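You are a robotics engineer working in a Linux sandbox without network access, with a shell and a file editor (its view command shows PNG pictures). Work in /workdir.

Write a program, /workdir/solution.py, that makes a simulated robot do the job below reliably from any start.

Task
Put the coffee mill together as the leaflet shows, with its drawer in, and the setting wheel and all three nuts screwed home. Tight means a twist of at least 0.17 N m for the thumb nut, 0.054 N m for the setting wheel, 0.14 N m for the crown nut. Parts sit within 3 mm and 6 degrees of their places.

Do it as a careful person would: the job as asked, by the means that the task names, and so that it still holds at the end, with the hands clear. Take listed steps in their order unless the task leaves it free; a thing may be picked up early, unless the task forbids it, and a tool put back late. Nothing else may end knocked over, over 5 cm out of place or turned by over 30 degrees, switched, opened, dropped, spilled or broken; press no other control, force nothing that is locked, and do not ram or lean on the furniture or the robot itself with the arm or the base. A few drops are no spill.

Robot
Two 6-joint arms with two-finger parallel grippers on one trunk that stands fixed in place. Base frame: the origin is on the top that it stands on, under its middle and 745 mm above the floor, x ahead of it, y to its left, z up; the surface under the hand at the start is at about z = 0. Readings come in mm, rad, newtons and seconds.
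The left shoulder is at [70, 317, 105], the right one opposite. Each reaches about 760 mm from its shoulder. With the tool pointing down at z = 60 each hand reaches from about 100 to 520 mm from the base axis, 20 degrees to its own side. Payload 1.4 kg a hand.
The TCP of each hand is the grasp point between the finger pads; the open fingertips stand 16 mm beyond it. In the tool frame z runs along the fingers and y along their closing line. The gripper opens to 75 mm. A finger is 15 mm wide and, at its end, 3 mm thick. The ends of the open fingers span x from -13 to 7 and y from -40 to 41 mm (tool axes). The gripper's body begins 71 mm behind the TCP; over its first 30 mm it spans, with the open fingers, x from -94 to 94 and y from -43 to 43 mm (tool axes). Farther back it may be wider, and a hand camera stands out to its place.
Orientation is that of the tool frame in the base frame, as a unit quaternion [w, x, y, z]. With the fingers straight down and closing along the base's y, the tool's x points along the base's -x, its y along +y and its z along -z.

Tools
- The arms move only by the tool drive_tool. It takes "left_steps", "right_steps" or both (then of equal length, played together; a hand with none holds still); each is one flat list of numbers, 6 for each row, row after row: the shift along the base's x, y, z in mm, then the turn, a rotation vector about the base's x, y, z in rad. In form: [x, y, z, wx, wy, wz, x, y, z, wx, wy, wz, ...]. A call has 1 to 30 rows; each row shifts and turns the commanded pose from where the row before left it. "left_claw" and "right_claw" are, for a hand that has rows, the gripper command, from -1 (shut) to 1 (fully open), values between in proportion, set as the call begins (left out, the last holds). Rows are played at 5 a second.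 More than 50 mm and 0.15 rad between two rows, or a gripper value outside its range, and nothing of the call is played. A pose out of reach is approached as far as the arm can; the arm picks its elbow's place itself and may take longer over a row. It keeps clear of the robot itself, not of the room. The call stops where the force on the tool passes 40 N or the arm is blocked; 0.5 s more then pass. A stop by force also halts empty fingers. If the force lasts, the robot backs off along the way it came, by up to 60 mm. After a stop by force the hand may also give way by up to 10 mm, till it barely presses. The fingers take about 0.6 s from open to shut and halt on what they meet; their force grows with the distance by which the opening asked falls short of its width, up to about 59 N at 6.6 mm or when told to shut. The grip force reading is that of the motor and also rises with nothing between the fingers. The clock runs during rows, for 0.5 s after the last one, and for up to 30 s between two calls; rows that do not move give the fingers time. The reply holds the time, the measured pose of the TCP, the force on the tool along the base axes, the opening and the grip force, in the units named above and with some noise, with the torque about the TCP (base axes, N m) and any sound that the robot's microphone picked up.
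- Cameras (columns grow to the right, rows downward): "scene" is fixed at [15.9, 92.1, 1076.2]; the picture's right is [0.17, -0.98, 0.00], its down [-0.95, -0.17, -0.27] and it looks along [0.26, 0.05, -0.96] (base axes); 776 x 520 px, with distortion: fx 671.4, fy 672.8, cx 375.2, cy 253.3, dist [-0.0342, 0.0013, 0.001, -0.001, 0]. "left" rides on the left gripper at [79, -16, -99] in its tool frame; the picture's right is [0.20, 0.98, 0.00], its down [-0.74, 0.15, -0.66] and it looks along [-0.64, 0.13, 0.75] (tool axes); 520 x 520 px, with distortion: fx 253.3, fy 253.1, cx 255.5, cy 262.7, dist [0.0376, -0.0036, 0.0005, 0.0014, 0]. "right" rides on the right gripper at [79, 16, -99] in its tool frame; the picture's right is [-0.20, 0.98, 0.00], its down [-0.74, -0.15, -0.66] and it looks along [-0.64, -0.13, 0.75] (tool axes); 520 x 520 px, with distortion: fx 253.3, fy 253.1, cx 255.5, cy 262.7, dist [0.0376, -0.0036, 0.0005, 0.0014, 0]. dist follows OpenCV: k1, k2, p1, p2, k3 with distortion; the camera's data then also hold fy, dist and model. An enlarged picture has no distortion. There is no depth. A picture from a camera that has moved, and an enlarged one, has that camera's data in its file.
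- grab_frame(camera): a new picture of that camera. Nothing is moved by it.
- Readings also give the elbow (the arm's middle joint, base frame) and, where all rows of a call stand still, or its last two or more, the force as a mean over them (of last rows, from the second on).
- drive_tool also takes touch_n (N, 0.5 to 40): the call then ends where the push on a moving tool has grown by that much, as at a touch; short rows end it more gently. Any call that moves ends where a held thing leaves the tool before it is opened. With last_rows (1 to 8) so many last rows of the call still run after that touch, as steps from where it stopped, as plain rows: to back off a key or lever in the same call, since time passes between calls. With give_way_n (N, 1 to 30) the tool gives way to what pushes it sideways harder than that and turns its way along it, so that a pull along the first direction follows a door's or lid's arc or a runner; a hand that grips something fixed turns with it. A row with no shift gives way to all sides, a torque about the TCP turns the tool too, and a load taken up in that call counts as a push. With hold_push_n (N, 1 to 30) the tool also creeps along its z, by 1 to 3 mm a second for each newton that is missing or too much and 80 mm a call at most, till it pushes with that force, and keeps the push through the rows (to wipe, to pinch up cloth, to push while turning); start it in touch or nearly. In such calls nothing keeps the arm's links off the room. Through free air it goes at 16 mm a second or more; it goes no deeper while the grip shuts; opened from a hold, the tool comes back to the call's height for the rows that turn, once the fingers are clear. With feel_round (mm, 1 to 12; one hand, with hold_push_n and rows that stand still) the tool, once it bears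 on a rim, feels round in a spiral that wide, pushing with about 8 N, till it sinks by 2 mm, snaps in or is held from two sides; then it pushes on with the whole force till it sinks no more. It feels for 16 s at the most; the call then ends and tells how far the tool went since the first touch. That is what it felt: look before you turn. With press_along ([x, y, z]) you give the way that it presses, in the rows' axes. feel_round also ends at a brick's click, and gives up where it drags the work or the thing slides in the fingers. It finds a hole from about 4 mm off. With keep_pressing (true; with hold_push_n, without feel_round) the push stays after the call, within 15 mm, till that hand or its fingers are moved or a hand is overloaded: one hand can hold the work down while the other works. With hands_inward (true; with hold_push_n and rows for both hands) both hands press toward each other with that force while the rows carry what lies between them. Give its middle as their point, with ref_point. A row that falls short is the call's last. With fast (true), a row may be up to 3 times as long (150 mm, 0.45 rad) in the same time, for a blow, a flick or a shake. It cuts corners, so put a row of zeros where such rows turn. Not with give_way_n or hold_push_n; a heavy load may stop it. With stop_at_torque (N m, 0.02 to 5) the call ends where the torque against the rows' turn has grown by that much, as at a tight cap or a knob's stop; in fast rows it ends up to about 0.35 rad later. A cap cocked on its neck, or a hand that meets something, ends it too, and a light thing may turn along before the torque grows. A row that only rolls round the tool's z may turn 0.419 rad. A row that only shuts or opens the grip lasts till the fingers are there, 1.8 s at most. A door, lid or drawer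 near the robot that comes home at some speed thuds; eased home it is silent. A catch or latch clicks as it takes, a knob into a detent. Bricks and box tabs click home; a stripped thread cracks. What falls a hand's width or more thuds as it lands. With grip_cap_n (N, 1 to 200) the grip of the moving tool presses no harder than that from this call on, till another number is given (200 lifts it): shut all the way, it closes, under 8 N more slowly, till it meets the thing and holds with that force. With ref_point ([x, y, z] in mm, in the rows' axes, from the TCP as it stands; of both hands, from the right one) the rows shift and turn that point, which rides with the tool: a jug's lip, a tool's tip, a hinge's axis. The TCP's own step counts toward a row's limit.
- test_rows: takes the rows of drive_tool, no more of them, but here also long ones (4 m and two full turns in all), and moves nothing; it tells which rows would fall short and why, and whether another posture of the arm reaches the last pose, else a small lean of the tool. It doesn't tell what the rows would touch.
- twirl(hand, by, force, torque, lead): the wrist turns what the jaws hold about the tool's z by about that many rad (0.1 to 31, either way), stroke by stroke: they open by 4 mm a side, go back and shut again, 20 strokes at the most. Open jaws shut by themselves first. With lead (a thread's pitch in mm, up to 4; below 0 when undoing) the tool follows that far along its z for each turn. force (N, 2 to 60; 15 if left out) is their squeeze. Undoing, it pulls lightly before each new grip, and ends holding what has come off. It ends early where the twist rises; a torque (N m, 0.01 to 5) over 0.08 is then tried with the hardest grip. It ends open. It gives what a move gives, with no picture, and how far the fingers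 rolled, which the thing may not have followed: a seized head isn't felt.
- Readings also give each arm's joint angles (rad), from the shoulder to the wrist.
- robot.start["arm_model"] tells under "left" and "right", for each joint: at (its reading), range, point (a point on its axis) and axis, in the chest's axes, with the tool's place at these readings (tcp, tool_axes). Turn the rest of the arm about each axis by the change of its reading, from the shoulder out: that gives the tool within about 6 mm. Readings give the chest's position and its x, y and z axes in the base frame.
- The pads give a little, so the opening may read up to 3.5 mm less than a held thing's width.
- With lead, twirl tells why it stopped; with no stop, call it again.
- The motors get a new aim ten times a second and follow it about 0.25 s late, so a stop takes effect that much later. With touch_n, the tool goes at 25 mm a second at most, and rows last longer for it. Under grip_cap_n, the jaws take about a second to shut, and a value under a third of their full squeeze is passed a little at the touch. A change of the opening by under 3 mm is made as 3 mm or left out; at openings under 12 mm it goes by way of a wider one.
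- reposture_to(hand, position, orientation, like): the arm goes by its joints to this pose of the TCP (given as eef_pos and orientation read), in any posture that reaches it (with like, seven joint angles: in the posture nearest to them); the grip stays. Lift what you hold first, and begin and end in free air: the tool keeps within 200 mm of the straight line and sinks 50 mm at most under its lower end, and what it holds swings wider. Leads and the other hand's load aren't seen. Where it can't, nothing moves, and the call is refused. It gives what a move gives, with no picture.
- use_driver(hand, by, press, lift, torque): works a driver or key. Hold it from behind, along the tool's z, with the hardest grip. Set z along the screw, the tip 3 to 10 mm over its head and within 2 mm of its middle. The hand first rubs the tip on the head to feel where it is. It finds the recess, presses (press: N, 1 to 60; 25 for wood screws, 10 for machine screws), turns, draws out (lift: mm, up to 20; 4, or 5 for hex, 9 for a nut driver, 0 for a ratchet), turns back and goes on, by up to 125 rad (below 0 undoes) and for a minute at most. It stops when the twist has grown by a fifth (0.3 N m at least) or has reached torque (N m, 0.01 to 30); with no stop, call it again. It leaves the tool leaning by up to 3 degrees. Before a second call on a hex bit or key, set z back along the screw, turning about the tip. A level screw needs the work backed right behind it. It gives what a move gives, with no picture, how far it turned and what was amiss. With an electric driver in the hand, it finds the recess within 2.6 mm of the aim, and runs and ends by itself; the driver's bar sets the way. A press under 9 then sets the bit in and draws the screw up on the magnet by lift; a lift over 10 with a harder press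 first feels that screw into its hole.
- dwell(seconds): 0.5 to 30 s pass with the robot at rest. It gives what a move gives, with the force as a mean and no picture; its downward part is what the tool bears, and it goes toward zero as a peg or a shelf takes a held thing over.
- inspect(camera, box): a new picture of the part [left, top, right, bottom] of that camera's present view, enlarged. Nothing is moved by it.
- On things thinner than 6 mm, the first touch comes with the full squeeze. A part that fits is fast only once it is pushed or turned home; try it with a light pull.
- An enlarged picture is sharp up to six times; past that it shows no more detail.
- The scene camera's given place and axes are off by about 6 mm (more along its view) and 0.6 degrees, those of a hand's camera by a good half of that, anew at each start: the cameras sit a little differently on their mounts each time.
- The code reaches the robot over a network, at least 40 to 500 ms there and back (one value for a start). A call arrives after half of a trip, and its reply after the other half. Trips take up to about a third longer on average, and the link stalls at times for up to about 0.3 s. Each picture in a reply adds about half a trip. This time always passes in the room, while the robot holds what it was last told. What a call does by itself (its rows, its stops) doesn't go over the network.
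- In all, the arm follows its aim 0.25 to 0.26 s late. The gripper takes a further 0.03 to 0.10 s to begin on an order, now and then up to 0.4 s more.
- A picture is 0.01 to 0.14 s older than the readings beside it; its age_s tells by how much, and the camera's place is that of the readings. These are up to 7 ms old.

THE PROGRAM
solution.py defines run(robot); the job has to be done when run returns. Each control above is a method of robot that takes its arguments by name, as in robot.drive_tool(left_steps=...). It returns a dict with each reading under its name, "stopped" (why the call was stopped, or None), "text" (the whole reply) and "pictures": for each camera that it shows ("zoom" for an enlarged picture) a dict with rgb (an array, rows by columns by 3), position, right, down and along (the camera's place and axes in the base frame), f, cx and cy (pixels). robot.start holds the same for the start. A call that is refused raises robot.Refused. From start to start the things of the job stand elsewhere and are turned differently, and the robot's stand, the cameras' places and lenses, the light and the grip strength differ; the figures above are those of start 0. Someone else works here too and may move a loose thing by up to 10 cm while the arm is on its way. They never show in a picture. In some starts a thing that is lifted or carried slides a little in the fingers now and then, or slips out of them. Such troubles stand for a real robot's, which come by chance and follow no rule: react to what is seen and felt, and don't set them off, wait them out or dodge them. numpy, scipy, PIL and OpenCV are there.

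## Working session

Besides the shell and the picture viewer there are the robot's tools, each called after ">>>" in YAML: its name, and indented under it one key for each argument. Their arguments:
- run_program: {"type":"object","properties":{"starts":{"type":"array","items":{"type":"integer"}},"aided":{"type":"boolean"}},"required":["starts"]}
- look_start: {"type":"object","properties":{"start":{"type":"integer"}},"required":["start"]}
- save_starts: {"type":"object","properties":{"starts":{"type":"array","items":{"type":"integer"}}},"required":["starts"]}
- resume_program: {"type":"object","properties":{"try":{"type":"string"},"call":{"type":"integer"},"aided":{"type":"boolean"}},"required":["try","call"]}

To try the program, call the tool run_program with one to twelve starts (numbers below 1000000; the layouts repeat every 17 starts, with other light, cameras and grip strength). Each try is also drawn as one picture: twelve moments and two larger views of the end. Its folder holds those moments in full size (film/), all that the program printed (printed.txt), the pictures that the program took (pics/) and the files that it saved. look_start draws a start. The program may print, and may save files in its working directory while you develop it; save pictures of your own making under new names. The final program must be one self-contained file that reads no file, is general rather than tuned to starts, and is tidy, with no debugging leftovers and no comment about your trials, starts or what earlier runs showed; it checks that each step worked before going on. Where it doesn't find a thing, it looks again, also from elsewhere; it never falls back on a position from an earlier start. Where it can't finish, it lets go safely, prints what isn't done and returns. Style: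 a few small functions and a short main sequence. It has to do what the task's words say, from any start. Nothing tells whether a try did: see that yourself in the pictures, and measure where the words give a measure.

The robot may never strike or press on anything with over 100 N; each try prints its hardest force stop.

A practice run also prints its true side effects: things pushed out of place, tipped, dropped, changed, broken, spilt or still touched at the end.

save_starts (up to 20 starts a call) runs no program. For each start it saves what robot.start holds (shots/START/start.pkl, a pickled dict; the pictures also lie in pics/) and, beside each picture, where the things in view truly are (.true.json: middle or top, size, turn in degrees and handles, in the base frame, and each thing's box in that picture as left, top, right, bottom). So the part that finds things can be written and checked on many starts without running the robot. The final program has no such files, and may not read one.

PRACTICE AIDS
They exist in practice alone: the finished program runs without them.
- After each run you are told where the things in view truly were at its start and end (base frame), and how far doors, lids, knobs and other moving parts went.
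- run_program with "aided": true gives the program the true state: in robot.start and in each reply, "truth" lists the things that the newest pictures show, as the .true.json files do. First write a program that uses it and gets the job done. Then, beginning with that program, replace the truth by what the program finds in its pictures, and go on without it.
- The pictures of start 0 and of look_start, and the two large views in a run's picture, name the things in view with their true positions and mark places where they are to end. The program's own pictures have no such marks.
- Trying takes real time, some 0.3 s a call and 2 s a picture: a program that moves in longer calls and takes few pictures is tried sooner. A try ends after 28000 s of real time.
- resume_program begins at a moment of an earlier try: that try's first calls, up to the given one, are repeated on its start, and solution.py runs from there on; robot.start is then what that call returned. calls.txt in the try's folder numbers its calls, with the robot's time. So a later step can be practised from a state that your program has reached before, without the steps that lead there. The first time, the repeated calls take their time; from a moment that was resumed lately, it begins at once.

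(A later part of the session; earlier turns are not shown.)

```bash
cd /workdir; cat src/d_arm.py src/g_bench.py
```

```text
# ---------------------------------------------------------------- the robot

JOINTS = [0, 1, 3, 4, 5, 6]
DOWN = (0, 0, -1)
FULL_OPENING = 75
# A joint rests short of its aim by its friction. Backing each joint off by this much and coming back always leaves
# it short on the same side, so that small corrections are followed.
BACK_OFF = np.radians([1.0, 1.5, 1.5, 1.6, 1.5, 1.5])


class Trouble(Exception):
    """A step didn't work."""


class Link:
    """The robot with its latest readings."""

    def __init__(self, robot):
        self.robot, self.readings = robot, robot.start

    def drive(self, **arguments):
        try:
            self.readings = self.robot.drive_tool(**arguments)
        except self.robot.Refused as refusal:
            raise Trouble(f"a move was refused ({refusal})") from None
        return self.readings["stopped"]


class Arm:
    """An arm's kinematics and moves. Poses and joints are the true ones, as far as `offsets` and `base` tell."""

    def __init__(self, link, side):
        self.link, self.side = link, side
        model, chest = link.readings["arm_model"][side], np.array(link.readings["chest position"])
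        self.rest, self.limits, points, axes = (np.array(model[key])[JOINTS] for key in ("at", "range", "point", "axis"))
        self.foot = points[0, :2] + chest[:2]
        lift = chest - [*self.foot, 0]
        self.points, self.axes = points + lift, axes / norm(axes)[:, None]
        self.tool = frame(model["tool_axes"], model["tcp"] + lift)
        self.offsets, self.base = np.zeros(6), at(*self.foot)
        self.aimed = self.joints()

    def reading(self, name):
        return np.array(self.link.readings[f"{self.side}_{name}"])

    def chain(self, joints, base=None):
        """The tool's pose, the joints' axes and a point on each."""
        pose, axes, points = self.base if base is None else base, [], []
        for axis, point, angle in zip(self.axes, self.points, joints - self.rest):
            axes.append(pose[:3, :3] @ axis)
            points.append(apply(pose, point))
            step = turn(axis * angle)
            step[:3, 3] = point - step[:3, :3] @ point
            pose = pose @ step
        return pose @ self.tool, np.array(axes), np.array(points)

    def forward(self, joints, base=None):
        """The tool's pose and how it moves with each joint."""
        pose, axes, points = self.chain(joints, base)
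        return pose, np.vstack([np.cross(axes, pose[:3, 3] - points).T, axes.T])

    def skeleton(self, joints):
        """The centres of balls, about 55 mm in radius, that hold the arm and its hand."""
        pose, _, points = self.chain(joints)
        hand = [(-5, 0, -20), (-44, 0, -80), (-44, 0, -150), (20, 0, -90), (75, 0, -105)]
        return np.vstack([*np.linspace(points[1:3], points[2:4], 5), points[4], apply(pose, hand)])

    def solve(self, pose, joints=None, margin=0.03):
        """The joints that give a pose and keep a margin from their limits, or None."""
        if joints is None:
            bearing = self.bearing(pose)
            swing, spin = self.axes[0, 2] * np.radians([bearing, wrap(bearing - heading_of(pose))])
            joints = np.array([swing, 0.3, 1.5, 1.2, 1.57, spin])
        weights = np.array([1, 1, 1, 200, 200, 200])
        for _ in range(30):
            reached, slopes = self.forward(joints)
            miss, slopes = gap(reached, pose) * weights, slopes * weights[:, None]
            if abs(miss).max() < 0.02:
                room = np.minimum(joints - self.offsets - self.limits[:, 0], self.limits[:, 1] - joints + self.offsets)
                return joints if room.min() > margin and joints[2] > 0.25 else None
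            step = np.linalg.solve(slopes.T @ slopes + 20 * np.eye(6), slopes.T @ miss)
            joints = joints + step * min(1, 0.5 / abs(step).max())
        return None

    def bearing(self, pose):
        return np.degrees(np.arctan2(*(pose[:2, 3] - self.foot)[::-1]))

    def distance(self, pose):
        return norm(pose[:2, 3] - self.foot)

    def spin(self, pose):
        return abs(wrap(heading_of(pose) - self.bearing(pose)))

    def reaches(self, *poses):
        """Whether the arm can take the poses with its camera clear of its foot."""
        cameras = [pose @ at(100, 0, -95) for pose in poses]
        return (all(self.distance(camera) > 85 or camera[2, 3] > 190 for camera in cameras)
                and all(self.spin(pose) < 95 and 140 < self.distance(pose) < 620 for pose in poses)
                and all(self.solve(pose, margin=0.06) is not None for pose in poses))

    def joints(self):
        pose = at(*self.reading("eef_pos"))
        pose[:3, :3] = Rotation.from_quat(np.roll(self.reading("orientation"), -1)).as_matrix()
        rough = self.reading("joint angles")[JOINTS]
        reached, slopes = self.forward(rough, at(*self.foot))
        slopes, miss = np.vstack([slopes[:3] / 0.1, np.eye(6) / 0.001]), np.r_[gap(reached, pose)[:3] / 0.1, np.zeros(6)]
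        return rough + np.linalg.lstsq(slopes, miss, rcond=None)[0] + self.offsets

    def pose(self):
        return self.forward(self.joints())[0]

    def as_read(self, joints):
        return self.forward(joints - self.offsets, at(*self.foot))[0]

    def opening(self):
        return float(self.reading("grip_width"))

    def follow(self, waypoints, stride=45, fast=False, opening=None, onward=False, **options):
        """Goes through joint waypoints, from where it is or onward from its last aim. Returns why it was stopped, or None."""
        joints = self.aimed if onward else self.joints()
        poses, most = [self.as_read(joints)], 0.42 if fast else 0.14
        for waypoint in waypoints:
            for count in range(1, 200):
                leg = [self.as_read(between) for between in np.linspace(joints, waypoint, count + 1)]
                rows = np.array([gap(*pair) for pair in zip(leg, leg[1:])])
                if norm(rows[:, :3]).max() <= stride and norm(rows[:, 3:]).max() <= most:
                    break
            poses, joints = poses + leg[1:], waypoint
        rows = np.array([gap(*pair) for pair in zip(poses, poses[1:])])
        if opening is not None:
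            options[f"{self.side}_claw"] = float(np.clip(2 * opening / FULL_OPENING - 1, -1, 1))
        if fast:
            options["fast"] = True
        for first in range(0, len(rows), 30):
            if stopped := self.link.drive(**{f"{self.side}_steps": rows[first:first + 30].ravel().tolist()}, **options):
                self.aimed = self.joints()
                return stopped
        self.aimed = joints
        return None

    def path(self, *poses):
        """The joint waypoints of poses that follow on one another."""
        waypoints = [self.joints()]
        for pose in poses:
            waypoints.append(self.solve(pose, waypoints[-1], margin=-0.02))
            if waypoints[-1] is None:
                raise Trouble(f"the {self.side} hand doesn't reach")
        return waypoints[1:]

    def backed_off(self, joints, way=DOWN):
        """Waypoints that come onto the joints as they would when the tool goes a way."""
        rates = np.linalg.solve(self.forward(joints)[1], np.r_[way, 0, 0, 0])
        back = np.clip(joints + np.where(rates > 3e-4, -1, 1) * BACK_OFF, *(self.limits.T + self.offsets))
        return [back, back, joints]

    def aim(self, pose, way=DOWN, tolerance=1.0, tip=np.eye(4)):
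        """Comes onto a pose, again and again, till a tip in the tool's frame is right to a tolerance across a way."""
        for gain in (1, 0.7, 0.5, 0.4, 0.4, 0.4, 0.4, 0.4):
            start = self.pose()
            self.follow(self.backed_off(self.path(nudge(start, gain * gap(start, pose)))[0], way))
            miss = gap(pose @ tip, self.pose() @ tip)[:3]
            if norm(np.cross(miss, way)) < tolerance and abs(miss @ way) < 3:
                break

    def glide(self, pose, **options):
        """Goes straight to a pose."""
        start = self.pose()
        step = gap(start, pose)
        count = int(max(norm(step[:3]) / 20, norm(step[3:]) / 0.14)) + 1
        return self.follow(self.path(*[nudge(start, step * (k + 1) / count) for k in range(count)]), **options)

    def land(self, pose):
        """Comes down onto a pose, with more pushes where the joints stick short of it."""
        for _ in range(4):
            miss = gap(pose, self.pose())
            if miss[2] > 0.7 or norm(miss[:2]) > 2:
                self.glide(pose)

    def shift(self, x=0, y=0, z=0, **options):
        return self.glide(at(x, y, z) @ self.pose(), **options)

    def raised(self, joints, lift):
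        """The joints for the tool lifted by so much; it leans and draws in where it has to."""
        pose = self.forward(joints)[0]
        outward = at(yaw=self.bearing(pose))[:3, :3]
        for lean in range(0, 45, 3):
            inward = min(lean / 30, 1) * (np.clip(self.distance(pose), 150, 440) - self.distance(pose))
            lifted = nudge(pose, np.r_[outward @ [inward, 0, lift], outward @ [0, np.radians(-lean), 0]])
            if (found := self.solve(lifted, joints, margin=0.05)) is not None:
                return found
        return joints

    def over(self, pose, lift):
        """A pose lifted by so much, as the arm can."""
        joints = self.solve(pose, margin=-0.2)
        if joints is None:
            raise Trouble(f"the {self.side} hand doesn't reach")
        return self.forward(self.raised(joints, lift))[0]

    def rise(self, lift):
        self.follow([self.raised(self.joints(), height) for height in np.linspace(0, lift, int(lift / 25) + 2)[1:]])

    def route(self, pose, relief, load=np.zeros((0, 3)), way=DOWN):
        """The waypoints to a pose, as low as the things in the way allow; load holds the points of a held part."""
        start, end = self.joints(), self.solve(pose, margin=0.0)
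        if end is None:
            raise Trouble(f"the {self.side} hand doesn't reach")
        steps = np.linspace(start, end, int(abs((end - start) * [14, 10, 10, 6, 6, 5]).max()) + 2)
        outline, poses = np.vstack([hand_points(self.opening()), load]), [self.forward(joints)[0] for joints in steps]
        heights = np.array([pose[2, 3] + max(relief.depth(apply(pose, outline)) + 25, 0) for pose in poses])
        for order in (heights, heights[::-1]):
            order[1:] = np.maximum(order[1:], order[:-1])
        waypoints = [self.raised(joints, height - pose[2, 3]) for joints, pose, height in zip(steps, poses, heights)]
        return waypoints + self.backed_off(end, way)

    def travel(self, waypoints, **options):
        stopped = self.follow(waypoints, **options)
        if stopped or norm(gap(self.pose(), self.forward(self.aimed)[0])[:3]) > 35:
            raise Trouble(f"the {self.side} hand was stopped: {stopped or 'it fell short'}")

    def grip(self, opening, **options):
        self.follow([self.joints()], opening=opening, **options)
        return self.opening()

    def meshes(self):
        pose = self.pose()
        return [fingers(self.opening()).moved(pose), PALM.moved(pose)]


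class Camera:
    """A camera on an arm, or a fixed one. `mount` corrects its given pose."""

    def __init__(self, link, name, arm=None):
        self.link, self.name, self.arm = link, name, arm
        self.picture = link.readings["pictures"][name]
        self.given = inv(self.carrier()) @ self.pose_of(self.picture)
        self.mount = np.eye(4)

    @staticmethod
    def pose_of(picture):
        return frame([picture[axis] for axis in ("right", "down", "along")], picture["position"])

    def carrier(self):
        return self.arm.pose() if self.arm else np.eye(4)

    def pose(self):
        return self.carrier() @ self.given @ self.mount

    def look(self, points=None, margin=10, least=0):
        """An enlarged picture of the points and so many mm round them, or of the whole view."""
        size = np.array(self.picture["rgb"].shape[1::-1])
        middle, half = size / 2, size / 2
        if points is not None:
            local = apply(inv(self.pose()), points)
            local[:, 2] = np.maximum(local[:, 2], 20)
            pixels = self.picture["f"] * local[:, :2] / local[:, 2:] + [self.picture["cx"], self.picture["cy"]]
            low, high = np.clip([pixels.min(0), pixels.max(0)], 0, size)
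            scale = self.picture["f"] / local[:, 2].mean()
            needed = np.maximum((high - low) / 2 + margin * scale, least / 2 * scale)
            half = half * np.clip((needed / half).max(), 1 / 6, 1)
            middle = np.clip((low + high) / 2, half, size - half)
        return self.enlarge(middle, half)

    def enlarge(self, middle, half):
        picture = self.link.robot.inspect(camera=self.name, box=[*map(float, middle - half), *map(float, middle + half)])
        return View(picture["pictures"]["zoom"], self.pose())


# ---------------------------------------------------------------- moving among the things

class Bench:
    """The robot and what it knows of the things on the table. `holder` is the arm that holds a part, the `load`,
    by a `grip`; `hold` is its tool's pose in that part's frame."""

    def __init__(self, robot):
        self.link = Link(robot)
        self.arms = [Arm(self.link, side) for side in ("left", "right")]
        self.cameras = {arm: Camera(self.link, arm.side, arm) for arm in self.arms}
        self.scene = Camera(self.link, "scene")
        self.box, self.parts = Part("box", "box"), parts_in_order()
        self.drawer, self.crank = self.parts[0], self.parts[-2]
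        self.boards = [Part("first board", "board"), Part("second board", "board")]
        self.fixtures = [TRUNK]
        self.holder = self.load = self.grip = self.hold = None
        self.skew = np.eye(4)

    def mill(self, *but):
        return sum((part.mesh.moved(part.place) for part in self.parts if part.place is not None and part not in but),
                   self.box.mesh)

    def mesh_of(self, thing):
        return self.mill() if thing is self.box else thing.mesh

    def hands(self):
        return [mesh for arm in self.arms for mesh in arm.meshes()]

    def things(self, *but):
        """The meshes of the mill and the loose parts where they stand, but for some."""
        return [(self.mill(*but) if thing is self.box else thing.mesh).moved(thing.pose)
                for thing in [*self.parts, self.box] if thing.pose is not None and thing not in but]

    def others(self, *but):
        return self.hands() + self.things(*but)

    def relief(self, margin, *but):
        """The things in the way. Where parts are yet to be found, all counts as tall as the tallest part."""
        if any(board.pose is None for board in self.boards):
            ground = [block(*TABLE[0], *TABLE[1], 0, 120)]
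        else:
            tall = 107 * (sum(part.pose is None and part.place is None for part in self.parts) > 1)
            ground = [board.mesh.moved(at(z=tall) @ board.pose) for board in self.boards]
        return Relief([*self.fixtures, *self.things(*but), *ground], margin)

    def other(self, arm):
        return self.arms[arm is self.arms[0]]

    def nearest(self, pose):
        return min(self.arms, key=lambda arm: arm.distance(pose))

    def is_clear(self, arm, waypoints):
        """Whether an arm keeps clear of the other one and of the trunk."""
        body = self.other(arm).skeleton(self.other(arm).joints())
        balls = np.vstack([arm.skeleton(joints) for joints in waypoints])
        return norm(balls[:, None] - body).min() > 135 and norm(balls[:, :2]).min() > 100

    def route(self, arm, pose, way=DOWN):
        if arm is self.holder:
            return arm.route(pose, self.relief(21, self.load), apply(inv(self.hold), self.load.mesh.points), way)
        return arm.route(pose, self.relief(21, *[self.load] * bool(self.holder)))

    def move(self, arm, pose, way=DOWN, opening=None):
        """Takes a hand to a pose. The other hand makes room."""
        waypoints = self.route(arm, pose, way)
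        if not self.is_clear(arm, waypoints):
            self.withdraw(self.other(arm))
        arm.travel(waypoints, opening=opening)

    def withdraw(self, arm, bearing=30):
        """Takes a hand to its own side."""
        stand = at(*arm.foot, 0, np.sign(arm.foot[1]) * bearing) @ pointing(240, 0, 175, 0, 20)
        arm.travel(self.route(arm, stand), opening=None if arm is self.holder else FULL_OPENING)

    def park(self):
        for arm in self.arms:
            self.withdraw(arm, 95)

    def overlook(self, arm, spot, spin=0, lean=15, height=200, opening=FULL_OPENING):
        """Takes a hand to where its camera looks down on a spot, or as near to that as it can. Returns the camera."""
        bearing, ahead = arm.bearing(spot), height * np.tan(np.radians(0.7 * lean + 10))
        wished = at(*spot[:2, 3], height, bearing + spin) @ pointing(-ahead, 0, 0, 0, lean)
        easy = at(*arm.foot, 0, np.clip(bearing, -75, 75)) @ pointing(250, 0, 170, spin, 25)
        stands = (nudge(wished, gap(wished, easy) * share) for share in np.linspace(0, 1, 21))
        stand = next((stand for stand in stands if arm.distance(stand) < 450 and arm.reaches(stand)), easy)
        lift = self.relief(20).depth(apply(stand, hand_points(opening))) + 15
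        self.move(arm, arm.over(stand, max(lift, 0)), opening=opening)
        return self.cameras[arm]
```

```bash
cd /workdir; cat src/h_lookout.py src/i_handling.py
```

```text
# ---------------------------------------------------------------- finding the things

class Lookout(Bench):
    def survey(self):
        """Finds the leaflet, the box, the boards and the parts, and the robot's own errors on the way."""
        self.park()
        self.fixtures += self.find_leaflet(self.scene.look())
        self.find([self.box])
        calibration = self.calibration = Calibration(list(self.cameras.values()), [self.box, *self.boards])
        for arm in self.arms:
            for opening, *stand in ((62, 0, 12, 190), (30, 60, 20, 185), (62, 0, 45, 200), (62, -60, 15, 175)):
                camera = self.overlook(arm, self.box.pose, *stand, opening)
                if stand[0] >= 0:
                    self.gauge_fingers(calibration, camera)
                self.gauge(calibration, camera, self.box)
            self.withdraw(arm, 95)
        self.find(self.boards)
        for arm in self.arms:
            near, far = sorted(self.boards, key=lambda board: arm.distance(board.pose))
            for board, *stand in ((far, 0, 20, 150), (far, 40, 5, 120), (near, 55, 12, 160), (near, 0, 12, 185),
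                                  (near, -55, 22, 160), (near, 0, 0, 130)):
                self.gauge(calibration, self.overlook(arm, board.pose, *stand), board)
        self.find(self.parts, [board.pose for board in self.boards])

    def find_leaflet(self, view):
        """The leaflet's stand, from the near edge of the largest white patch; nothing if it isn't seen."""
        pixels = np.moveaxis(np.mgrid[:view.size[1], :view.size[0]][::-1], 0, -1)
        whiteness = view.rgb.min(2) * (view.on_plane(pixels, 0)[..., 0] > 330)
        paper = cv2.morphologyEx(np.uint8(whiteness > 0.55 * np.percentile(whiteness, 99)), cv2.MORPH_CLOSE, np.ones((5, 5)))
        patch = max(cv2.findContours(paper, cv2.RETR_EXTERNAL, cv2.CHAIN_APPROX_SIMPLE)[0], key=cv2.contourArea)
        corners = view.on_plane(cv2.approxPolyDP(cv2.convexHull(patch), 4, True)[:, 0], 0)
        sides = [side for side in np.stack([corners, np.roll(corners, 1, 0)], 1) if abs(side[0, 1] - side[1, 1]) > 150]
        if not sides:
            return []
        right, left = sorted(min(sides, key=lambda side: side[:, 0].sum()), key=lambda corner: corner[1])
        width = norm(left - right)
        hidden = max(420 - width, 0)
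        stand = solid(*[outline(0.4 * z, 250, -hidden, width + hidden, z, 0) for z in (0, 20, 45, 80, 120, 170, 220, 280)])
        return [stand.moved(at(*right, np.degrees(np.arctan2(right[0] - left[0], left[1] - right[1]))))]

    def gauge_fingers(self, calibration, camera):
        """Tells the calibration where a camera sees its own fingers."""
        pose, mesh = camera.arm.pose(), fingers(camera.arm.opening())
        view = camera.look(apply(pose, [[0, -42, 25], [0, 42, 25], [0, 0, -25]]), 14)
        starts = [slide(view, mesh, at(*view.pose[:3, 2] * depth) @ pose, 7) for depth in (0, -6, 6, -12, 12)]
        found = best_of(fit([view], [Guess(mesh, start, [5, 5, 5, 1, 1, 1])], [PALM.moved(pose)], (16, 8, 4, 3))
                        for start in starts)
        if found.support > 0.6:
            calibration.add(camera, view, None, found)

    def gauge(self, calibration, camera, landmark):
        """Tells the calibration where a camera sees the box or a board."""
        view, others = camera.look(apply(landmark.pose, landmark.mesh.points), 35), self.others(landmark)
        if landmark is self.box:
            start, slack = swivel(view, landmark.mesh, landmark.pose, others), [15, 15, 15, 5, 5, 5]
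        else:
            start, slack = slide(view, landmark.mesh, landmark.pose, 30, others, np.eye(4), (-2, 0, 2)), [6, 6, 4, 1.2, 1.2, 2]
        found = fit([view], [Guess(landmark.mesh, start, slack)], others, (18, 10, 5, 3, 3))
        if found.support > 0.55:
            calibration.add(camera, view, landmark, found)

    def lookouts(self, spots):
        """Takes the hands from stand to stand, and gives the cameras to look with: first over some spots, then the
        fixed one, then all over the table."""
        for spin in (0, -50, 50) if spots else ():
            yield list({self.overlook(self.nearest(spot), spot, spin) for spot in spots})
        self.park()
        yield [self.scene]
        near = spots[0] if spots else at(330, 0)
        sweep = [at(x, y) for x in (230, 400) for y in range(-480, 561, 130)]
        for spot in sorted(sweep, key=lambda spot: norm(gap(spot, near)[:2])):
            yield [self.overlook(self.nearest(spot), spot)]
            yield [self.scene]

    def find(self, things, spots=()):
        """Finds things anew."""
        for cameras in self.lookouts(spots):
            views = [(camera, camera.look()) for camera in cameras]
            things = [thing for thing in things if not self.identify(thing, views)]
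            if not things:
                return
        raise Trouble(f"the {things[0].name} can't be found")

    def identify(self, thing, views):
        """Looks closely at the likeliest places of a thing in some cameras' views. Returns whether it is found."""
        mesh, tint, covers = self.mesh_of(thing), TINTS[thing.kind], self.others(thing)
        twins = [twin for twin in self.boards + self.parts
                 if twin.kind == thing.kind and twin is not thing and twin.pose is not None]
        covers += [twin.mesh.moved(twin.pose) for twin in twins]
        rest = at(z=np.mean(thing.levels()))
        places = [(score * likeness(view.tint_of(mesh.moved(pose), covers), tint) ** 0.5, pose, camera)
                  for camera, view in views for score, pose in search(view, mesh, tint, rest, thing.symmetry, covers)]
        best = (0.55, None)
        for score, pose, camera in sorted(places, key=lambda place: -place[0])[:4]:
            if score < 0.1 or best[0] > 0.7:
                break
            view, middle = camera.look(apply(pose, mesh.points), 20), at(*(mesh.points.min(0) + mesh.points.max(0)) / 2)
            turns = [pose @ middle @ at(yaw=yaw) @ inv(middle) for yaw in range(0, thing.symmetry, 90)]
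            guess = self.locate(view, thing, turns, 20)
            is_new = all(norm(gap(twin.pose, guess.pose)[:2]) > np.ptp(mesh.points[:, 0]) / 2 + 5 for twin in twins)
            if is_new and guess.seen > 60 and likeness(view.tint_of(mesh.moved(guess.pose), covers), tint) > 0.4:
                best = max(best, (guess.support, guess.pose), key=lambda pair: pair[0])
        if best[1] is not None:
            thing.pose = best[1]
        return best[1] is not None

    def locate(self, view, thing, poses, reach):
        """Fits a thing to a picture, near one of some poses. A part may also lie higher, lower or tilted."""
        mesh, others = self.mesh_of(thing), self.others(thing)
        yaws = np.arange(-2, 3) * reach / 5 if thing.symmetry > ROUND and reach > 10 else [0]

        def sought(poses, slack):
            starts = (slide(view, mesh, pose, reach, others, np.eye(4), yaws) for pose in poses)
            return best_of(fit([view], [Guess(mesh, start, slack)], others, (12, 6, 4, 3)) for start in starts)

        guess, is_part = sought(poses, [8, 8, 8, 2, 2, 6]), thing in self.parts
        if is_part and guess.support < 0.62:
            changes = [at(z=-8), at(z=8), roll(13), roll(-13), pitch(13), pitch(-13)]
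            guess = best_of([guess, sought([upright(guess.pose) @ change for change in changes], [8, 8, 8, 6, 6, 6])])
        eye, (*_, height) = view.pose[:3, 3], guess.pose[:3, 3]
        level = min(thing.levels(), key=lambda level: abs(level - height))
        if not is_part or tilt_of(guess.pose) < 5 and abs(level - height) < 4.1:
            flat = at(*eye + (guess.pose[:3, 3] - eye) * (level - eye[2]) / (height - eye[2]), yaw_of(guess.pose))
            resting = fit([view], [Guess(mesh, flat, [5, 5, 0.8, 0.1, 0.1, 6])], others, (6, 3))
            if resting.support > guess.support - 0.1:
                guess, flat = resting, upright(resting.pose)
            if guess is resting or not is_part:
                guess.pose = flat
        return guess

    def sight(self, arm, thing, reach=20):
        """Looks at a thing that stands about where it is thought to be."""
        for reach in (reach, 45):
            view = self.cameras[arm].look(apply(thing.pose, self.mesh_of(thing).points), reach + 5)
            if thing is self.box and self.crank.place is not None:
                self.follow_crank(view)
            guess = self.locate(view, thing, [thing.pose], reach)
            if guess.support > 0.55:
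                thing.pose = guess.pose
                return
        raise Trouble(f"the {thing.name} isn't where it was")

    def follow_crank(self, view):
        """Finds how the crank is turned on the mill."""
        mesh, others = self.crank.mesh, self.others(self.crank)
        for yaws in ([0], range(0, 360, 4)):
            start = slide(view, mesh, self.box.pose @ self.crank.place, 3, others, np.eye(4), yaws)
            guess = fit([view], [Guess(mesh, start, [1.5, 1.5, 1, 0.5, 0.5, 5])], others, (12, 6, 4, 3))
            if guess.support > 0.55:
                self.crank.place = at(*self.crank.place[:3, 3], yaw_of(inv(self.box.pose) @ guess.pose))
                return


# ---------------------------------------------------------------- taking things up and putting them down

class Handling(Lookout):
    def holds(self, arm, grip, pose, relief):
        """The ways in which an arm can take a part that lies at a pose, the best first."""
        outline = hand_points(abs(grip.width) + 16)
        for lean in grip.leans:
            holds = [grip.hold(heading, lean) for heading in grip.headings]
            for hold in sorted(holds, key=lambda hold: arm.spin(pose @ hold)):
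                if relief.depth(apply(pose @ hold, outline)) < 3 and arm.reaches(pose @ hold, at(z=45) @ pose @ hold):
                    yield hold

    def approach(self, arm, thing, hold, opening, above=45):
        """Brings a hand down to a pose in the frame of a thing, looking at the thing on the way."""
        self.move(arm, arm.over(thing.pose @ hold, above), opening=opening)
        self.sight(arm, thing)
        arm.aim(arm.over(thing.pose @ hold, above - 10), tolerance=2)
        self.sight(arm, thing, 5)
        waypoints = arm.path(*[arm.over(thing.pose @ hold, z) for z in np.linspace(above - 12, 0, 4)])
        arm.follow(arm.backed_off(waypoints[0]) + waypoints[1:], stride=25)
        arm.land(thing.pose @ hold)

    def grasp(self, arm, part, hold, grip, above=45):
        """Grips a part; hold is the tool's pose in the part's frame. Where the fingers miss it, they go deeper."""
        self.approach(arm, part, hold, grip.open, above)
        if not grip.fits(arm.grip(grip.shut)):
            arm.grip(grip.open)
            arm.land(at(z=-3) @ part.pose @ hold)
            if not grip.fits(arm.grip(grip.shut)):
                arm.grip(grip.open)
                raise Trouble(f"the fingers missed the {part.name}")
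        carried = inv(arm.pose()) @ part.pose
        self.holder, self.load, self.grip = arm, part, grip
        self.hold = inv(at(0, -apply(carried, grip.point)[1]) @ carried)

    def take(self, arm, part, hold, grip):
        self.grasp(arm, part, hold, grip)
        part.origin = part.pose
        arm.shift(z=30)
        self.check_hold()

    def release(self, arm, grip):
        arm.grip(min(grip.width + 10, FULL_OPENING) if grip.width > 0 else 20)
        self.holder = None

    def set_down(self, spot):
        """Sets the held part down on a spot."""
        arm = self.holder
        self.move(arm, at(z=22) @ spot @ self.hold)
        self.check_hold()
        arm.aim(at(z=15) @ spot @ self.hold)
        arm.glide(spot @ self.hold, stride=6)
        arm.land(at(z=1) @ spot @ self.hold)
        self.load.pose = spot
        self.release(arm, self.grip)
        arm.rise(50)

    def held(self, pose=None):
        """A guess of where the held part is."""
        if not self.grip.fits(self.holder.opening()):
            raise Trouble(f"the {self.load.name} has slipped")
        tool = self.holder.pose()
        return Guess(self.load.mesh, tool @ inv(self.hold) if pose is None else pose, [1.5, 0.7, 1.5, 1, 3, 2], tool[:3, :3])

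    def check_hold(self):
        """Looks how the held part lies between the fingers, where it may have slid or swung."""
        part, tool, others = self.load, self.holder.pose(), self.others(self.load)
        pose = self.held().pose
        view = self.cameras[self.holder].look(apply(pose, part.mesh.points), 12)
        pivot = tool @ at(z=10)
        for swings in ([0], range(-30, 31, 5)):
            swung = [pivot @ pitch(swing) @ inv(pivot) @ pose for swing in swings]
            starts = [pose] + [slide(view, part.mesh, start, 10, others, tool @ roll(90)) for start in swung]
            guess = best_of(fit([view], [self.held(start)], others, (14, 7, 4, 3)) for start in starts)
            if guess.support > 0.65:
                break
        if guess.support < 0.45:
            raise Trouble(f"the {part.name} isn't seen between the fingers")
        self.hold, part.pose = inv(guess.pose) @ tool, guess.pose

    def put_aside(self, arm, part, grip, cost, suits):
        """Puts a part on a cheap, free spot of the table that suits."""
        relief, wide = self.relief(6, part), self.relief(24, part)
        spots = [at(x, y, 0, yaw) for x in range(120, 400, 15) for y in range(-540, 541, 15) for yaw in range(0, 360, 30)]
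        spots = sorted((spot for spot in spots if not wide.under(apply(spot, part.mesh.points)).any()), key=cost)
        for hold in self.holds(arm, grip, part.pose, relief):
            for spot in spots[:3000]:
                if (arm.spin(spot @ hold) < 70 and arm.reaches(spot @ hold) and suits(spot)
                        and relief.depth(apply(spot @ hold, hand_points(abs(grip.width) + 16))) < 3):
                    self.take(arm, part, hold, grip)
                    return self.set_down(spot)
        raise Trouble(f"there is no room to put down the {part.name}")

    def box_holds(self, stand, relief):
        """The arms and holds with which the box can be slid to a stand."""
        poses = [nudge(self.box.pose, gap(self.box.pose, stand) * share) for share in np.linspace(1, 0, 7)]
        foot = np.mgrid[-72:73:12, -87:70:12, 0:1].reshape(3, -1).T
        if any(relief.under(apply(pose, foot)).any() for pose in poses[:-2]):
            return
        for lean in self.box.grip.leans:
            for arm in sorted(self.arms, key=lambda arm: arm.distance(stand)):
                for heading in self.box.grip.headings:
                    hold = self.box.grip.hold(heading, lean)
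                    if arm.reaches(*[pose @ hold for pose in poses[::2]]):
                        yield arm, hold

    def move_box(self, cost, suits):
        """Brings the box to a cheap stand that suits, in up to three slides."""
        stands = [at(x, y, 0, yaw) for x in range(170, 340, 15) for y in range(-180, 181, 15) for yaw in range(0, 360, 10)]
        costs, relief = np.array([cost(stand) for stand in stands]), self.relief(12, self.box)
        for _ in range(3):
            now = cost(self.box.pose) if suits(self.box.pose) else np.inf
            ways = np.array([norm(stand[:2, 3] - self.box.pose[:2, 3]) + abs(wrap(yaw_of(stand) - yaw_of(self.box.pose)))
                             for stand in stands])
            better = (stands[k] for k in np.argsort(costs + 0.15 * ways) if costs[k] < now - 40)
            way = next(((stand, *way) for stand in better if suits(stand) for way in self.box_holds(stand, relief)), None)
            if way is None:
                break
            self.slide_box(*way)

    def slide_box(self, stand, arm, hold):
        """Slides the box with the fingers spread in its hole."""
        self.withdraw(self.other(arm))
        self.grasp(arm, self.box, hold, self.box.grip, 95)
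        self.holder = None
        step, hold = gap(self.box.pose, stand) * [1, 1, 0, 0, 0, 1], inv(self.box.pose) @ at(z=-2) @ arm.pose()
        arm.follow(arm.path(*[nudge(self.box.pose, step * k / 8) @ hold for k in range(1, 9)]), stride=15)
        goal = arm.aimed
        for _ in range(3):
            arm.follow([arm.aimed + 0.7 * (goal - arm.joints())], stride=15, onward=True)
        arm.follow([arm.joints()], onward=True)
        moved = arm.pose() @ inv(hold)
        self.box.pose = at(*moved[:2, 3], 0, yaw_of(moved))
        arm.grip(10)
        arm.rise(100)
        self.sight(arm, self.box)
```

```bash
cd /workdir; cat src/j_fitting.py src/k_screwing.py
```

```text
# ---------------------------------------------------------------- putting parts on the mill, while the other hand watches

class Fitting(Handling):
    def watch(self, arm, target):
        """Takes a hand to where its camera sees a point of the mill from another side than the working hand's."""
        camera, worker = self.cameras[arm], self.other(arm)
        target, wide, low = apply(self.box.pose, target), self.relief(40), self.relief(21)
        across, outline, now = unit(target - self.cameras[worker].pose()[:3, 3]), hand_points(FULL_OPENING), arm.pose()
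        stands = [now] + [at(*arm.foot, 0, bearing) @ pointing(reach, 0, 190, spin, lean) for bearing in range(-70, 71, 10)
                          for reach in range(220, 421, 50) for spin in range(-90, 91, 15) for lean in (30, 45)]
        around = target + np.vstack([np.eye(3), -np.eye(3), np.zeros(3)]) * 18
        hidden = View(camera.picture, camera.given @ camera.mount).hidden(
            np.vstack([apply(inv(stand), around) for stand in stands]), [fingers(FULL_OPENING)]).reshape(len(stands), -1)

        def cost(stand):
            eye = stand @ camera.given
            ray = target - eye[:3, 3]
            heading, aside = np.degrees(np.arctan2(ray[1], ray[0])), np.degrees(np.arccos(unit(ray) @ eye[:3, 2]))
            return (80 * abs(unit(ray) @ across) + 0.1 * norm(ray) + 5 * max(aside - 28, 0)
                    + 3 * max(28 - abs(wrap(heading - yaw_of(self.box.pose), 180)), 0)
                    + 0.1 * arm.spin(stand) + min(0.3 * norm((stand - now)[:3, 3]), 12))

        def is_free(stand):
            points = apply(stand, outline)
            return (wide.depth(points) < -15 and norm(points[:, :2] - target[:2]).min() > 130
                    and arm.solve(stand) is not None and self.is_clear(arm, arm.route(stand, low)))

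        order = np.argsort([cost(stand) for stand in stands] + 10 * hidden.sum(1))
        stand = next((stands[k] for k in order if is_free(stands[k])), now)
        if stand is not now:
            self.move(arm, stand, opening=FULL_OPENING)
        self.sight(arm, self.box)
        self.skew = np.eye(4)

    def both_look(self, arm, points, load, reach):
        """Takes a picture of some points with either hand, and lines both up on the mill, the working hand and its load."""
        watcher = self.other(arm)
        own = self.cameras[arm].look(points, least=100)
        side = self.cameras[watcher].look(apply(inv(self.skew), points), least=110)
        side.pose = self.skew @ side.pose
        hand, mill = sum(load, arm.meshes()[0]), self.mill()
        self.box.pose = slide(side, mill, self.box.pose, reach, [hand, *self.hands()])
        stand, shifts = mill.moved(self.box.pose), np.mgrid[-6:7, -6:7, -5:6].reshape(3, -1).T * reach / 6
        score = (own.match(*own.contour(stand, [hand, *self.hands()], 9), shifts, 3)
                 + side.match(*side.contour(hand, [stand, *watcher.meshes()], 9), -shifts, 3))
        shift = at(*shifts[score.argmax()])
        self.box.pose, side.pose = shift @ self.box.pose, shift @ side.pose
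        return own, side

    def fit_mill(self, arm, views, part, guess, *loose):
        """Fits a part, the mill and some loose parts of it to both hands' views. Returns the part's pose on the mill."""
        box = Guess(self.mill(part, *loose), self.box.pose, [1.5, 1.5, 1, 0.3, 0.3, 1.5])
        box.first = upright(box.pose)
        mates = [Guess(mate.mesh, self.box.pose @ mate.place, [0.5, 0.5, 0.5, 0.3, 0.3, 3]) for mate in loose]
        fit(views, [guess, box, *mates], self.others(part, self.box), (12, 6, 4, 3))
        if box.support < 0.48:
            raise Trouble("the mill isn't where it was")
        self.skew, self.box.pose = views[1].pose @ inv(self.cameras[self.other(arm)].pose()), box.pose
        for mate, found in zip(loose, mates):
            if found.support > 0.5 and mate.is_home(inv(box.pose) @ found.pose):
                mate.settle(inv(box.pose) @ found.pose)
        return inv(box.pose) @ guess.pose

    def compare(self, around=None):
        """Looks at the held part and the mill with both hands, closely where points of the mill are given.

        Returns the part's pose in the box's frame.
        """
        arm, part = self.holder, self.load
        for again in (False, True):
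            held = self.held()
            load = part.mesh.moved(held.pose)
            points = np.vstack([load.points, apply(self.box.pose, self.mill().points if around is None else around)])
            views = self.both_look(arm, points, [load], 9 if around is None or again else 4)
            seen = self.fit_mill(arm, views, part, held, *([part.mate] if part.mate and around is not None else []))
            if held.support > 0.58 or again:
                break
            self.check_hold()
        self.hold, part.pose = inv(held.pose) @ arm.pose(), held.pose
        return seen

    def centred(self, place, height):
        """A place of the held part, moved to a height and onto the axis of its mate."""
        part, place = self.load, at(z=height - place[2, 3]) @ place
        if part.mate and (part.kind != "bridge" or height > 141):
            place[:2, 3] = part.mate.place[:2, 3]
        return place

    def steer(self, place, around, way=DOWN, tolerance=0.8):
        """Brings the held part to a place in the box's frame; it is to go on a way from there."""
        for attempt in range(4):
            seen = self.compare(around if attempt else None)
            place = self.centred(place, place[2, 3])
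            if self.load.symmetry == ROUND:
                place = at(*place[:3, 3], yaw_of(seen))
            miss = gap(place, seen)
            if attempt and norm(np.cross(miss[:3], way)) < tolerance and abs(miss[:3] @ way) < 3.5 and norm(miss[3:]) < 0.02:
                return seen
            self.holder.aim(self.box.pose @ place @ self.hold, self.box.pose[:3, :3] @ way, tolerance - 0.1, inv(self.hold))
        return self.compare(around)

    def present(self, place):
        """Brings the held part over its place, in line with it. Returns where it is, and the points to look at."""
        arm, part, over = self.holder, self.load, self.load.over(place)
        goal = self.box.pose @ over @ self.hold
        outline = np.vstack([apply(goal, hand_points(arm.opening())), apply(self.box.pose @ over, part.mesh.points)])
        above = max(self.relief(10, part).depth(outline) + 12, 8)
        self.move(arm, arm.over(goal, above))
        self.watch(self.other(arm), over[:3, 3])
        self.check_hold()
        if above > 20:
            self.compare()
            arm.glide(self.box.pose @ at(z=above - 8) @ over @ self.hold)
            arm.glide(self.box.pose @ at(z=6) @ over @ self.hold)
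        around = apply(over, part.mesh.points * [1, 1, 0] - [0, 0, 20])
        return self.steer(over, around), around

    def peck(self, spot):
        """Lifts the held part off what it has caught on and sets it down on a spot, a few times or till it sinks in."""
        arm = self.holder
        for _ in range(3):
            held = arm.pose() @ inv(self.hold)
            if held[2, 3] < spot[2, 3] - 1.2:
                break
            tool = nudge(held, 0.6 * gap(held, spot) * [1, 1, 0, 1, 1, 1]) @ self.hold
            lifted, down = arm.path(at(z=13) @ tool, tool)
            arm.follow([lifted, *arm.backed_off(lifted), down], stride=7)

    def rub(self, round_):
        """Moves the held part to and fro over the ledge that it rests on; the shaft in its hole keeps it from straying."""
        arm, held = self.holder, self.holder.pose() @ inv(self.hold)
        twist = np.radians(3 * round_ if self.load is self.crank else 1)
        for heading in 55 * round_ + np.array([0, 90]):
            step = np.r_[(8 + round_) * at(yaw=heading)[:3, 0], 0, 0, twist]
            start = arm.pose() @ inv(self.hold)
            if start[2, 3] > held[2, 3] - 1.2:
                arm.follow(arm.path(*[nudge(start, way * step) @ self.hold for way in (1, -1, 0)]), stride=5)

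    def lower(self, place, seen, around):
        """Lowers the held part to its place, and seeks the way where it catches."""
        part = self.load
        end, aimed, stalls = place[2, 3] + part.grip.drop, seen[2, 3], 0
        while (height := seen[2, 3]) > end + 1.5:
            if stalls > 9:
                raise Trouble(f"the {part.name} doesn't go down")
            ledge = max((entry for entry in part.entries if entry < height + 1.2), default=-99)
            miss = gap(seen, self.centred(place, height)) * [1, 1, 0, 1, 1, part.symmetry > ROUND]
            if height - aimed < 3 + (stalls > 2) * 4 or not stalls and height > ledge + 1.2:
                bottom = max(end - 2, height - 20, ledge - 5 if height < ledge + 7 else ledge + 3) - stalls
                self.holder.glide(self.box.pose @ at(z=bottom - aimed) @ nudge(seen, 0.5 * miss) @ self.hold, stride=10)
                aimed = bottom
            elif height < part.entries[0] - 3 and stalls > 1 and stalls != 6:
                self.rub(stalls - 1)
            else:
                aside = 0.12 * max(stalls - 2, 0) * at(yaw=137 * stalls)[:3, 0]
                self.peck(self.box.pose @ at(*aside) @ nudge(seen, miss))
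            seen = self.compare(around)
            stalls = stalls + 1 if seen[2, 3] > height - 1 else 0
        return seen

    def put_down(self, place, seen, around):
        """Lowers the held part to its place and lets go; a threaded one stays in the fingers."""
        arm, part = self.holder, self.load
        seen = self.lower(place, seen, around)
        part.pose = self.holder = None
        if part.thread:
            return part.settle(seen)
        self.release(arm, part.grip)
        part.place = at(*place[:3, 3], yaw_of(seen))
        arm.rise(45)

    def examine(self, arm, part):
        """Looks where a part sits on the mill, or has stuck on its way there. Returns whether it is seen."""
        way = [nudge(part.place, gap(part.place, part.over(part.place)) * share) for share in np.linspace(0, 1, 40)]
        for places in (way[:1], way):
            points = [apply(self.box.pose @ place, part.mesh.points) for place in (at(z=-20) @ places[0], places[-1])]
            views, others = self.both_look(arm, np.vstack(points), [], 6), self.others(part)
            start = max((self.box.pose @ place for place in places),
                        key=lambda pose: sum(view.score(part.mesh.moved(pose), others) for view in views))
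            guess = Guess(part.mesh, start, [1.5, 1.5, 2, 3, 3, 3])
            seen = self.fit_mill(arm, views, part, guess)
            if guess.support > 0.5:
                part.settle(seen)
                return True
        return False

    def push_in(self, depths):
        """Slides the held drawer on till it is home, and lets go."""
        arm, drawer = self.holder, self.drawer
        inward, start, stand = self.box.pose[:3, :3] @ [0, 1, 0], arm.pose(), self.box.pose
        for depth in depths:
            arm.glide(at(*inward * depth) @ at(z=-min(depth / 50, 2)) @ start, stride=12)
            seen = self.compare(self.box.mesh.points)
            if seen[1, 3] > drawer.home[1, 3] - 0.2:
                break
            if seen[1, 3] < drawer.home[1, 3] - 5 and gap(stand, self.box.pose)[:3] @ inward > 7:
                raise Trouble("the drawer pushes the box away")
        self.release(arm, drawer.grip)
        drawer.place, drawer.pose = seen, None
        arm.shift(*inward * -15 + [0, 0, 40])

    def slide_in(self):
        """Takes the drawer by its knob and puts it into the box. Returns the arm."""
        drawer = self.drawer
        arm, over = self.holder or self.nearest(drawer.pose), drawer.over(drawer.home)
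        before = at(0, -18, 8) @ over
        if not self.holder:
            def hold_at(pose):
                return next(self.holds(arm, drawer.grip, pose, relief), None)

            relief = self.relief(6, drawer)
            if hold_at(drawer.pose) is None:
                self.put_aside(arm, drawer, DRAWER_WALL, lambda spot: arm.spin(spot @ drawer.grip.hold(90, 25))
                               + abs(arm.distance(spot) - 260) + 2 * max(330 - norm(gap(spot, self.box.pose)[:2]), 0),
                               lambda spot: hold_at(spot) is not None)
            self.make_way(arm, before)
            if hold_at(drawer.pose) is None:
                raise Trouble("the drawer's knob is out of reach")
            self.take(arm, drawer, hold_at(drawer.pose), drawer.grip)
        self.move(arm, self.box.pose @ before @ self.hold, self.box.pose[:3, :3] @ [0, 1, 0])
        self.watch(self.other(arm), [0, -90, 40])
        self.check_hold()
        self.steer(over, block(-66, 66, -85, 0, 0, 62).points, (0, 1, 0))
        self.push_in((16, 24, 60, 100, 116, 121, 127))
        return arm

    def make_way(self, arm, before):
        """Stands the box where an arm can slide the drawer in, from a place before it."""
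        hold, relief = self.drawer.grip.hold(90, 25), self.relief(12, self.box, self.drawer)
        ends = [at(z=-8) @ before @ hold, self.drawer.home @ hold]
        outline = np.vstack([apply(ends[0], hand_points(35)), apply(at(z=-8) @ before, self.drawer.mesh.points)])

        def cost(stand):
            return sum(3 * max(arm.spin(stand @ end) - 55, 0) + 2 * max(abs(arm.distance(stand @ end) - 310) - 90, 0)
                       for end in ends)

        self.move_box(cost, lambda stand: relief.depth(apply(stand, outline)) < -2
                      and arm.reaches(*[stand @ end for end in ends]))

    def drawer_gap(self, arm):
        """Looks how far the drawer stands out of the box."""
        self.sight(arm, self.box)
        drawer, others = self.drawer, self.others(self.drawer, self.box)
        view = self.cameras[arm].look(apply(self.box.pose, block(-66, 66, -110, -20, 0, 62).points))
        mill = Guess(self.mill(drawer), slide(view, self.mill(drawer), self.box.pose, 4, others), [2, 2, 1, 0.2, 0.2, 1])
        start = max((mill.pose @ at(0, -out) @ drawer.home for out in range(40)),
                    key=lambda pose: view.score(drawer.mesh.moved(pose), [mill.mesh.moved(mill.pose), *others]))
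        guess = fit([view], [Guess(drawer.mesh, start, [1, 2, 0.5, 0.3, 0.3, 1], start[:3, :3]), mill], others, (8, 4, 3))
        return drawer.home[1, 3] - (inv(mill.pose) @ guess.pose)[1, 3]

    def close_drawer(self):
        """Pushes the drawer home with the shut fingertips, if it has crept out."""
        facing = max(self.arms, key=lambda arm: unit(self.box.pose[:2, 3] - arm.foot) @ self.box.pose[:2, 1])
        for _ in range(4):
            self.overlook(facing, self.box.pose @ self.drawer.home, height=170)
            if (out := self.drawer_gap(facing)) < 1.8:
                self.drawer.place = at(0, -max(out, 0)) @ self.drawer.home
                return
            relief, pose = self.relief(3, self.drawer), self.box.pose @ self.drawer.home
            arm, hold = next(((arm, hold) for arm in (facing, self.other(facing))
                              for hold in self.holds(arm, DRAWER_PUSH, pose, relief)
                              if arm.reaches(pose @ at(0, -out - 10) @ hold)), (None, None))
            if not arm:
                raise Trouble("the drawer's knob is out of reach")
            self.approach(arm, self.box, self.drawer.home @ at(0, -out - 10) @ hold, 0, 70)
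            start = arm.pose()
            arm.glide(self.box.pose @ self.drawer.home @ at(0, 11) @ hold, stride=4)
            arm.follow(arm.path(start, arm.over(start, 60)), onward=True)
        raise Trouble("the drawer doesn't stay shut")


# ---------------------------------------------------------------- screwing

class Screwing(Fitting):
    def grip_at(self, arm, part, spin):
        """The tool's pose on a threaded part on the mill, turned by so much from the way that the arm points."""
        axis = self.box.pose @ part.place
        return at(*axis[:3, 3], arm.bearing(axis)) @ part.grip.hold(spin, 20)

    def sweep(self, arm, part):
        """The least and the most spin with which an arm can grip a threaded part."""
        spins = [spin for spin in np.arange(-75, 76, 7.5) if arm.reaches(self.grip_at(arm, part, spin))]
        if len(spins) < 6:
            raise Trouble(f"the {arm.side} hand can't turn the {part.name}")
        return spins[0], spins[-1]

    def room(self, arm, part):
        """How far the hand can still turn a part clockwise."""
        return wrap(heading_of(arm.pose()) - arm.bearing(self.box.pose @ part.place)) - self.sweep(arm, part)[0]

    def arc(self, arm, part, start, angles, push=0):
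        """The waypoints that turn a gripped part clockwise by the angles, from a pose of the tool."""
        centre = (self.box.pose @ part.place)[:3, 3]
        centre += start[:3, 1] * ((start[:3, 3] - centre) @ start[:3, 1])
        return arm.path(*[at(*centre, -angle) @ at(*-centre) @ at(z=-push) @ start for angle in angles])

    def regrip(self, arm, part, spin=90):
        """Takes a new grip on a threaded part, at the start of a stroke if no spin is given."""
        if arm.opening() < part.grip.width + 5:
            arm.grip(part.grip.open)
        self.sight(arm, self.box, 6)
        spin = np.clip(spin, *self.sweep(arm, part))
        swing = wrap(heading_of(arm.pose()) - heading_of(self.grip_at(arm, part, spin)))
        if abs(swing) > 10:
            arm.follow(self.arc(arm, part, arm.pose(), np.linspace(0, swing, 12)[1:]))
            self.sight(arm, self.box, 6)
        hold = self.grip_at(arm, part, spin)
        for _ in range(3):
            if norm(gap(arm.pose(), hold)[:3]) > 2:
                arm.glide(hold)
        if not part.grip.fits(arm.grip(0)):
            raise Trouble(f"the fingers missed the {part.name}")

    def wind(self, arm, part):
        """Turns the gripped part by a stroke. Returns if it resisted; if not, the hand has gone back open."""
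        start, angles = arm.pose(), np.arange(0, max(self.room(arm, part), 0) + 4, 7.5)
        stopped = arm.follow(self.arc(arm, part, start, angles, part.thread.push), stop_at_torque=0.25)
        part.place = at(z=part.thread.lead * wrap(heading_of(arm.pose()) - heading_of(start)) / 360) @ part.place
        if not stopped:
            back = self.arc(arm, part, start, [*angles[::-3], 0])
            if part.thread.push:
                arm.follow(back[:1], onward=True)
            arm.follow(back, onward=True, fast=True, opening=part.grip.open)
        return bool(stopped)

    def tighten(self, arm, part):
        """Presses on the gripped part and turns it on in small steps. Returns if the twist came up and stayed."""
        thread, start, room = part.thread, arm.pose(), self.room(arm, part)
        arm.aimed, angle, push, twists = arm.joints(), 0, 0, [0] * thread.steps
        while angle < room and np.mean(twists[-thread.steps:]) < thread.twist:
            while thread.press and push < 70 and (lack := thread.press - arm.reading("force")[2]) > 0:
                push += np.clip(lack, 2, 12)
                if arm.follow(self.arc(arm, part, start, [angle], push), stride=5, onward=True):
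                    return False
            angle += thread.step
            if arm.follow(self.arc(arm, part, start, angle - np.array([2, 1, 0]) * thread.step / 3, push), onward=True):
                return False
            twists.append(min(arm.reading("wrist_torque")[2], 1.5 * thread.twist))
            if angle > 4 * thread.step and np.mean(twists[-3:]) < thread.twist / 2:
                break
        arm.follow(self.arc(arm, part, start, [angle - thread.step / 2]), stride=10, onward=True)
        return np.mean(twists[-thread.steps:]) >= thread.twist

    def screw_home(self, arm, part):
        """Screws a gripped part home stroke by stroke, and lets go."""
        home = part.home[2, 3]
        for stroke in range(40):
            if part.place[2, 3] < home - 0.4 or self.wind(arm, part):
                if self.tighten(arm, part):
                    self.release(arm, part.grip)
                    return arm.rise(30)
                part.place[2, 3] = max(part.place[2, 3], home - 0.2)
            elif stroke % 6 == 5:
                reckoned = part.place[2, 3]
                self.examine(arm, part)
                if part.place[2, 3] < reckoned + 1.5:
                    part.place[2, 3] = reckoned
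            self.regrip(arm, part)
        raise Trouble(f"the {part.name} doesn't get tight")

    def line_up_crank(self, arm, crown):
        """Turns the crank, by the tight crown nut, till its knob is at the box's right."""
        for _ in range(6):
            self.sight(self.other(arm), self.box, 6)
            self.sight(arm, self.box, 6)
            yaw = yaw_of(self.crank.place)
            if abs(yaw) < 2.5:
                return
            yaw = np.clip(yaw, -110, 110)
            self.regrip(arm, crown, yaw / 2)
            arm.follow(self.arc(arm, crown, arm.pose(), np.linspace(0, yaw, 8)))
            self.release(arm, crown.grip)
        raise Trouble("the crank isn't in line")

    def set_square(self, arm):
        """Pinches the spindle's square, which turns its flats in line with the box's sides."""
        hold = min((self.box.pose @ SQUARE.hold(heading, 20) for heading in SQUARE.headings), key=arm.spin)
        self.move(arm, at(z=25) @ hold, opening=25)
        hold = inv(self.box.pose) @ hold
        for yaw in (0, 30, 0, -30):
            self.sight(arm, self.box, 6)
            arm.aim(self.box.pose @ at(yaw=yaw) @ hold, tolerance=2)
            surplus = arm.grip(0) - SQUARE.width + 1
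            if abs(surplus) < 0.8 and yaw:
                arm.glide(self.box.pose @ hold)
            arm.grip(25)
            if abs(surplus) < 0.8:
                arm.shift(z=25)
                return
            hold = at(z=2 * np.sign(surplus)) @ hold
        raise Trouble("the spindle's square can't be turned in line")
```

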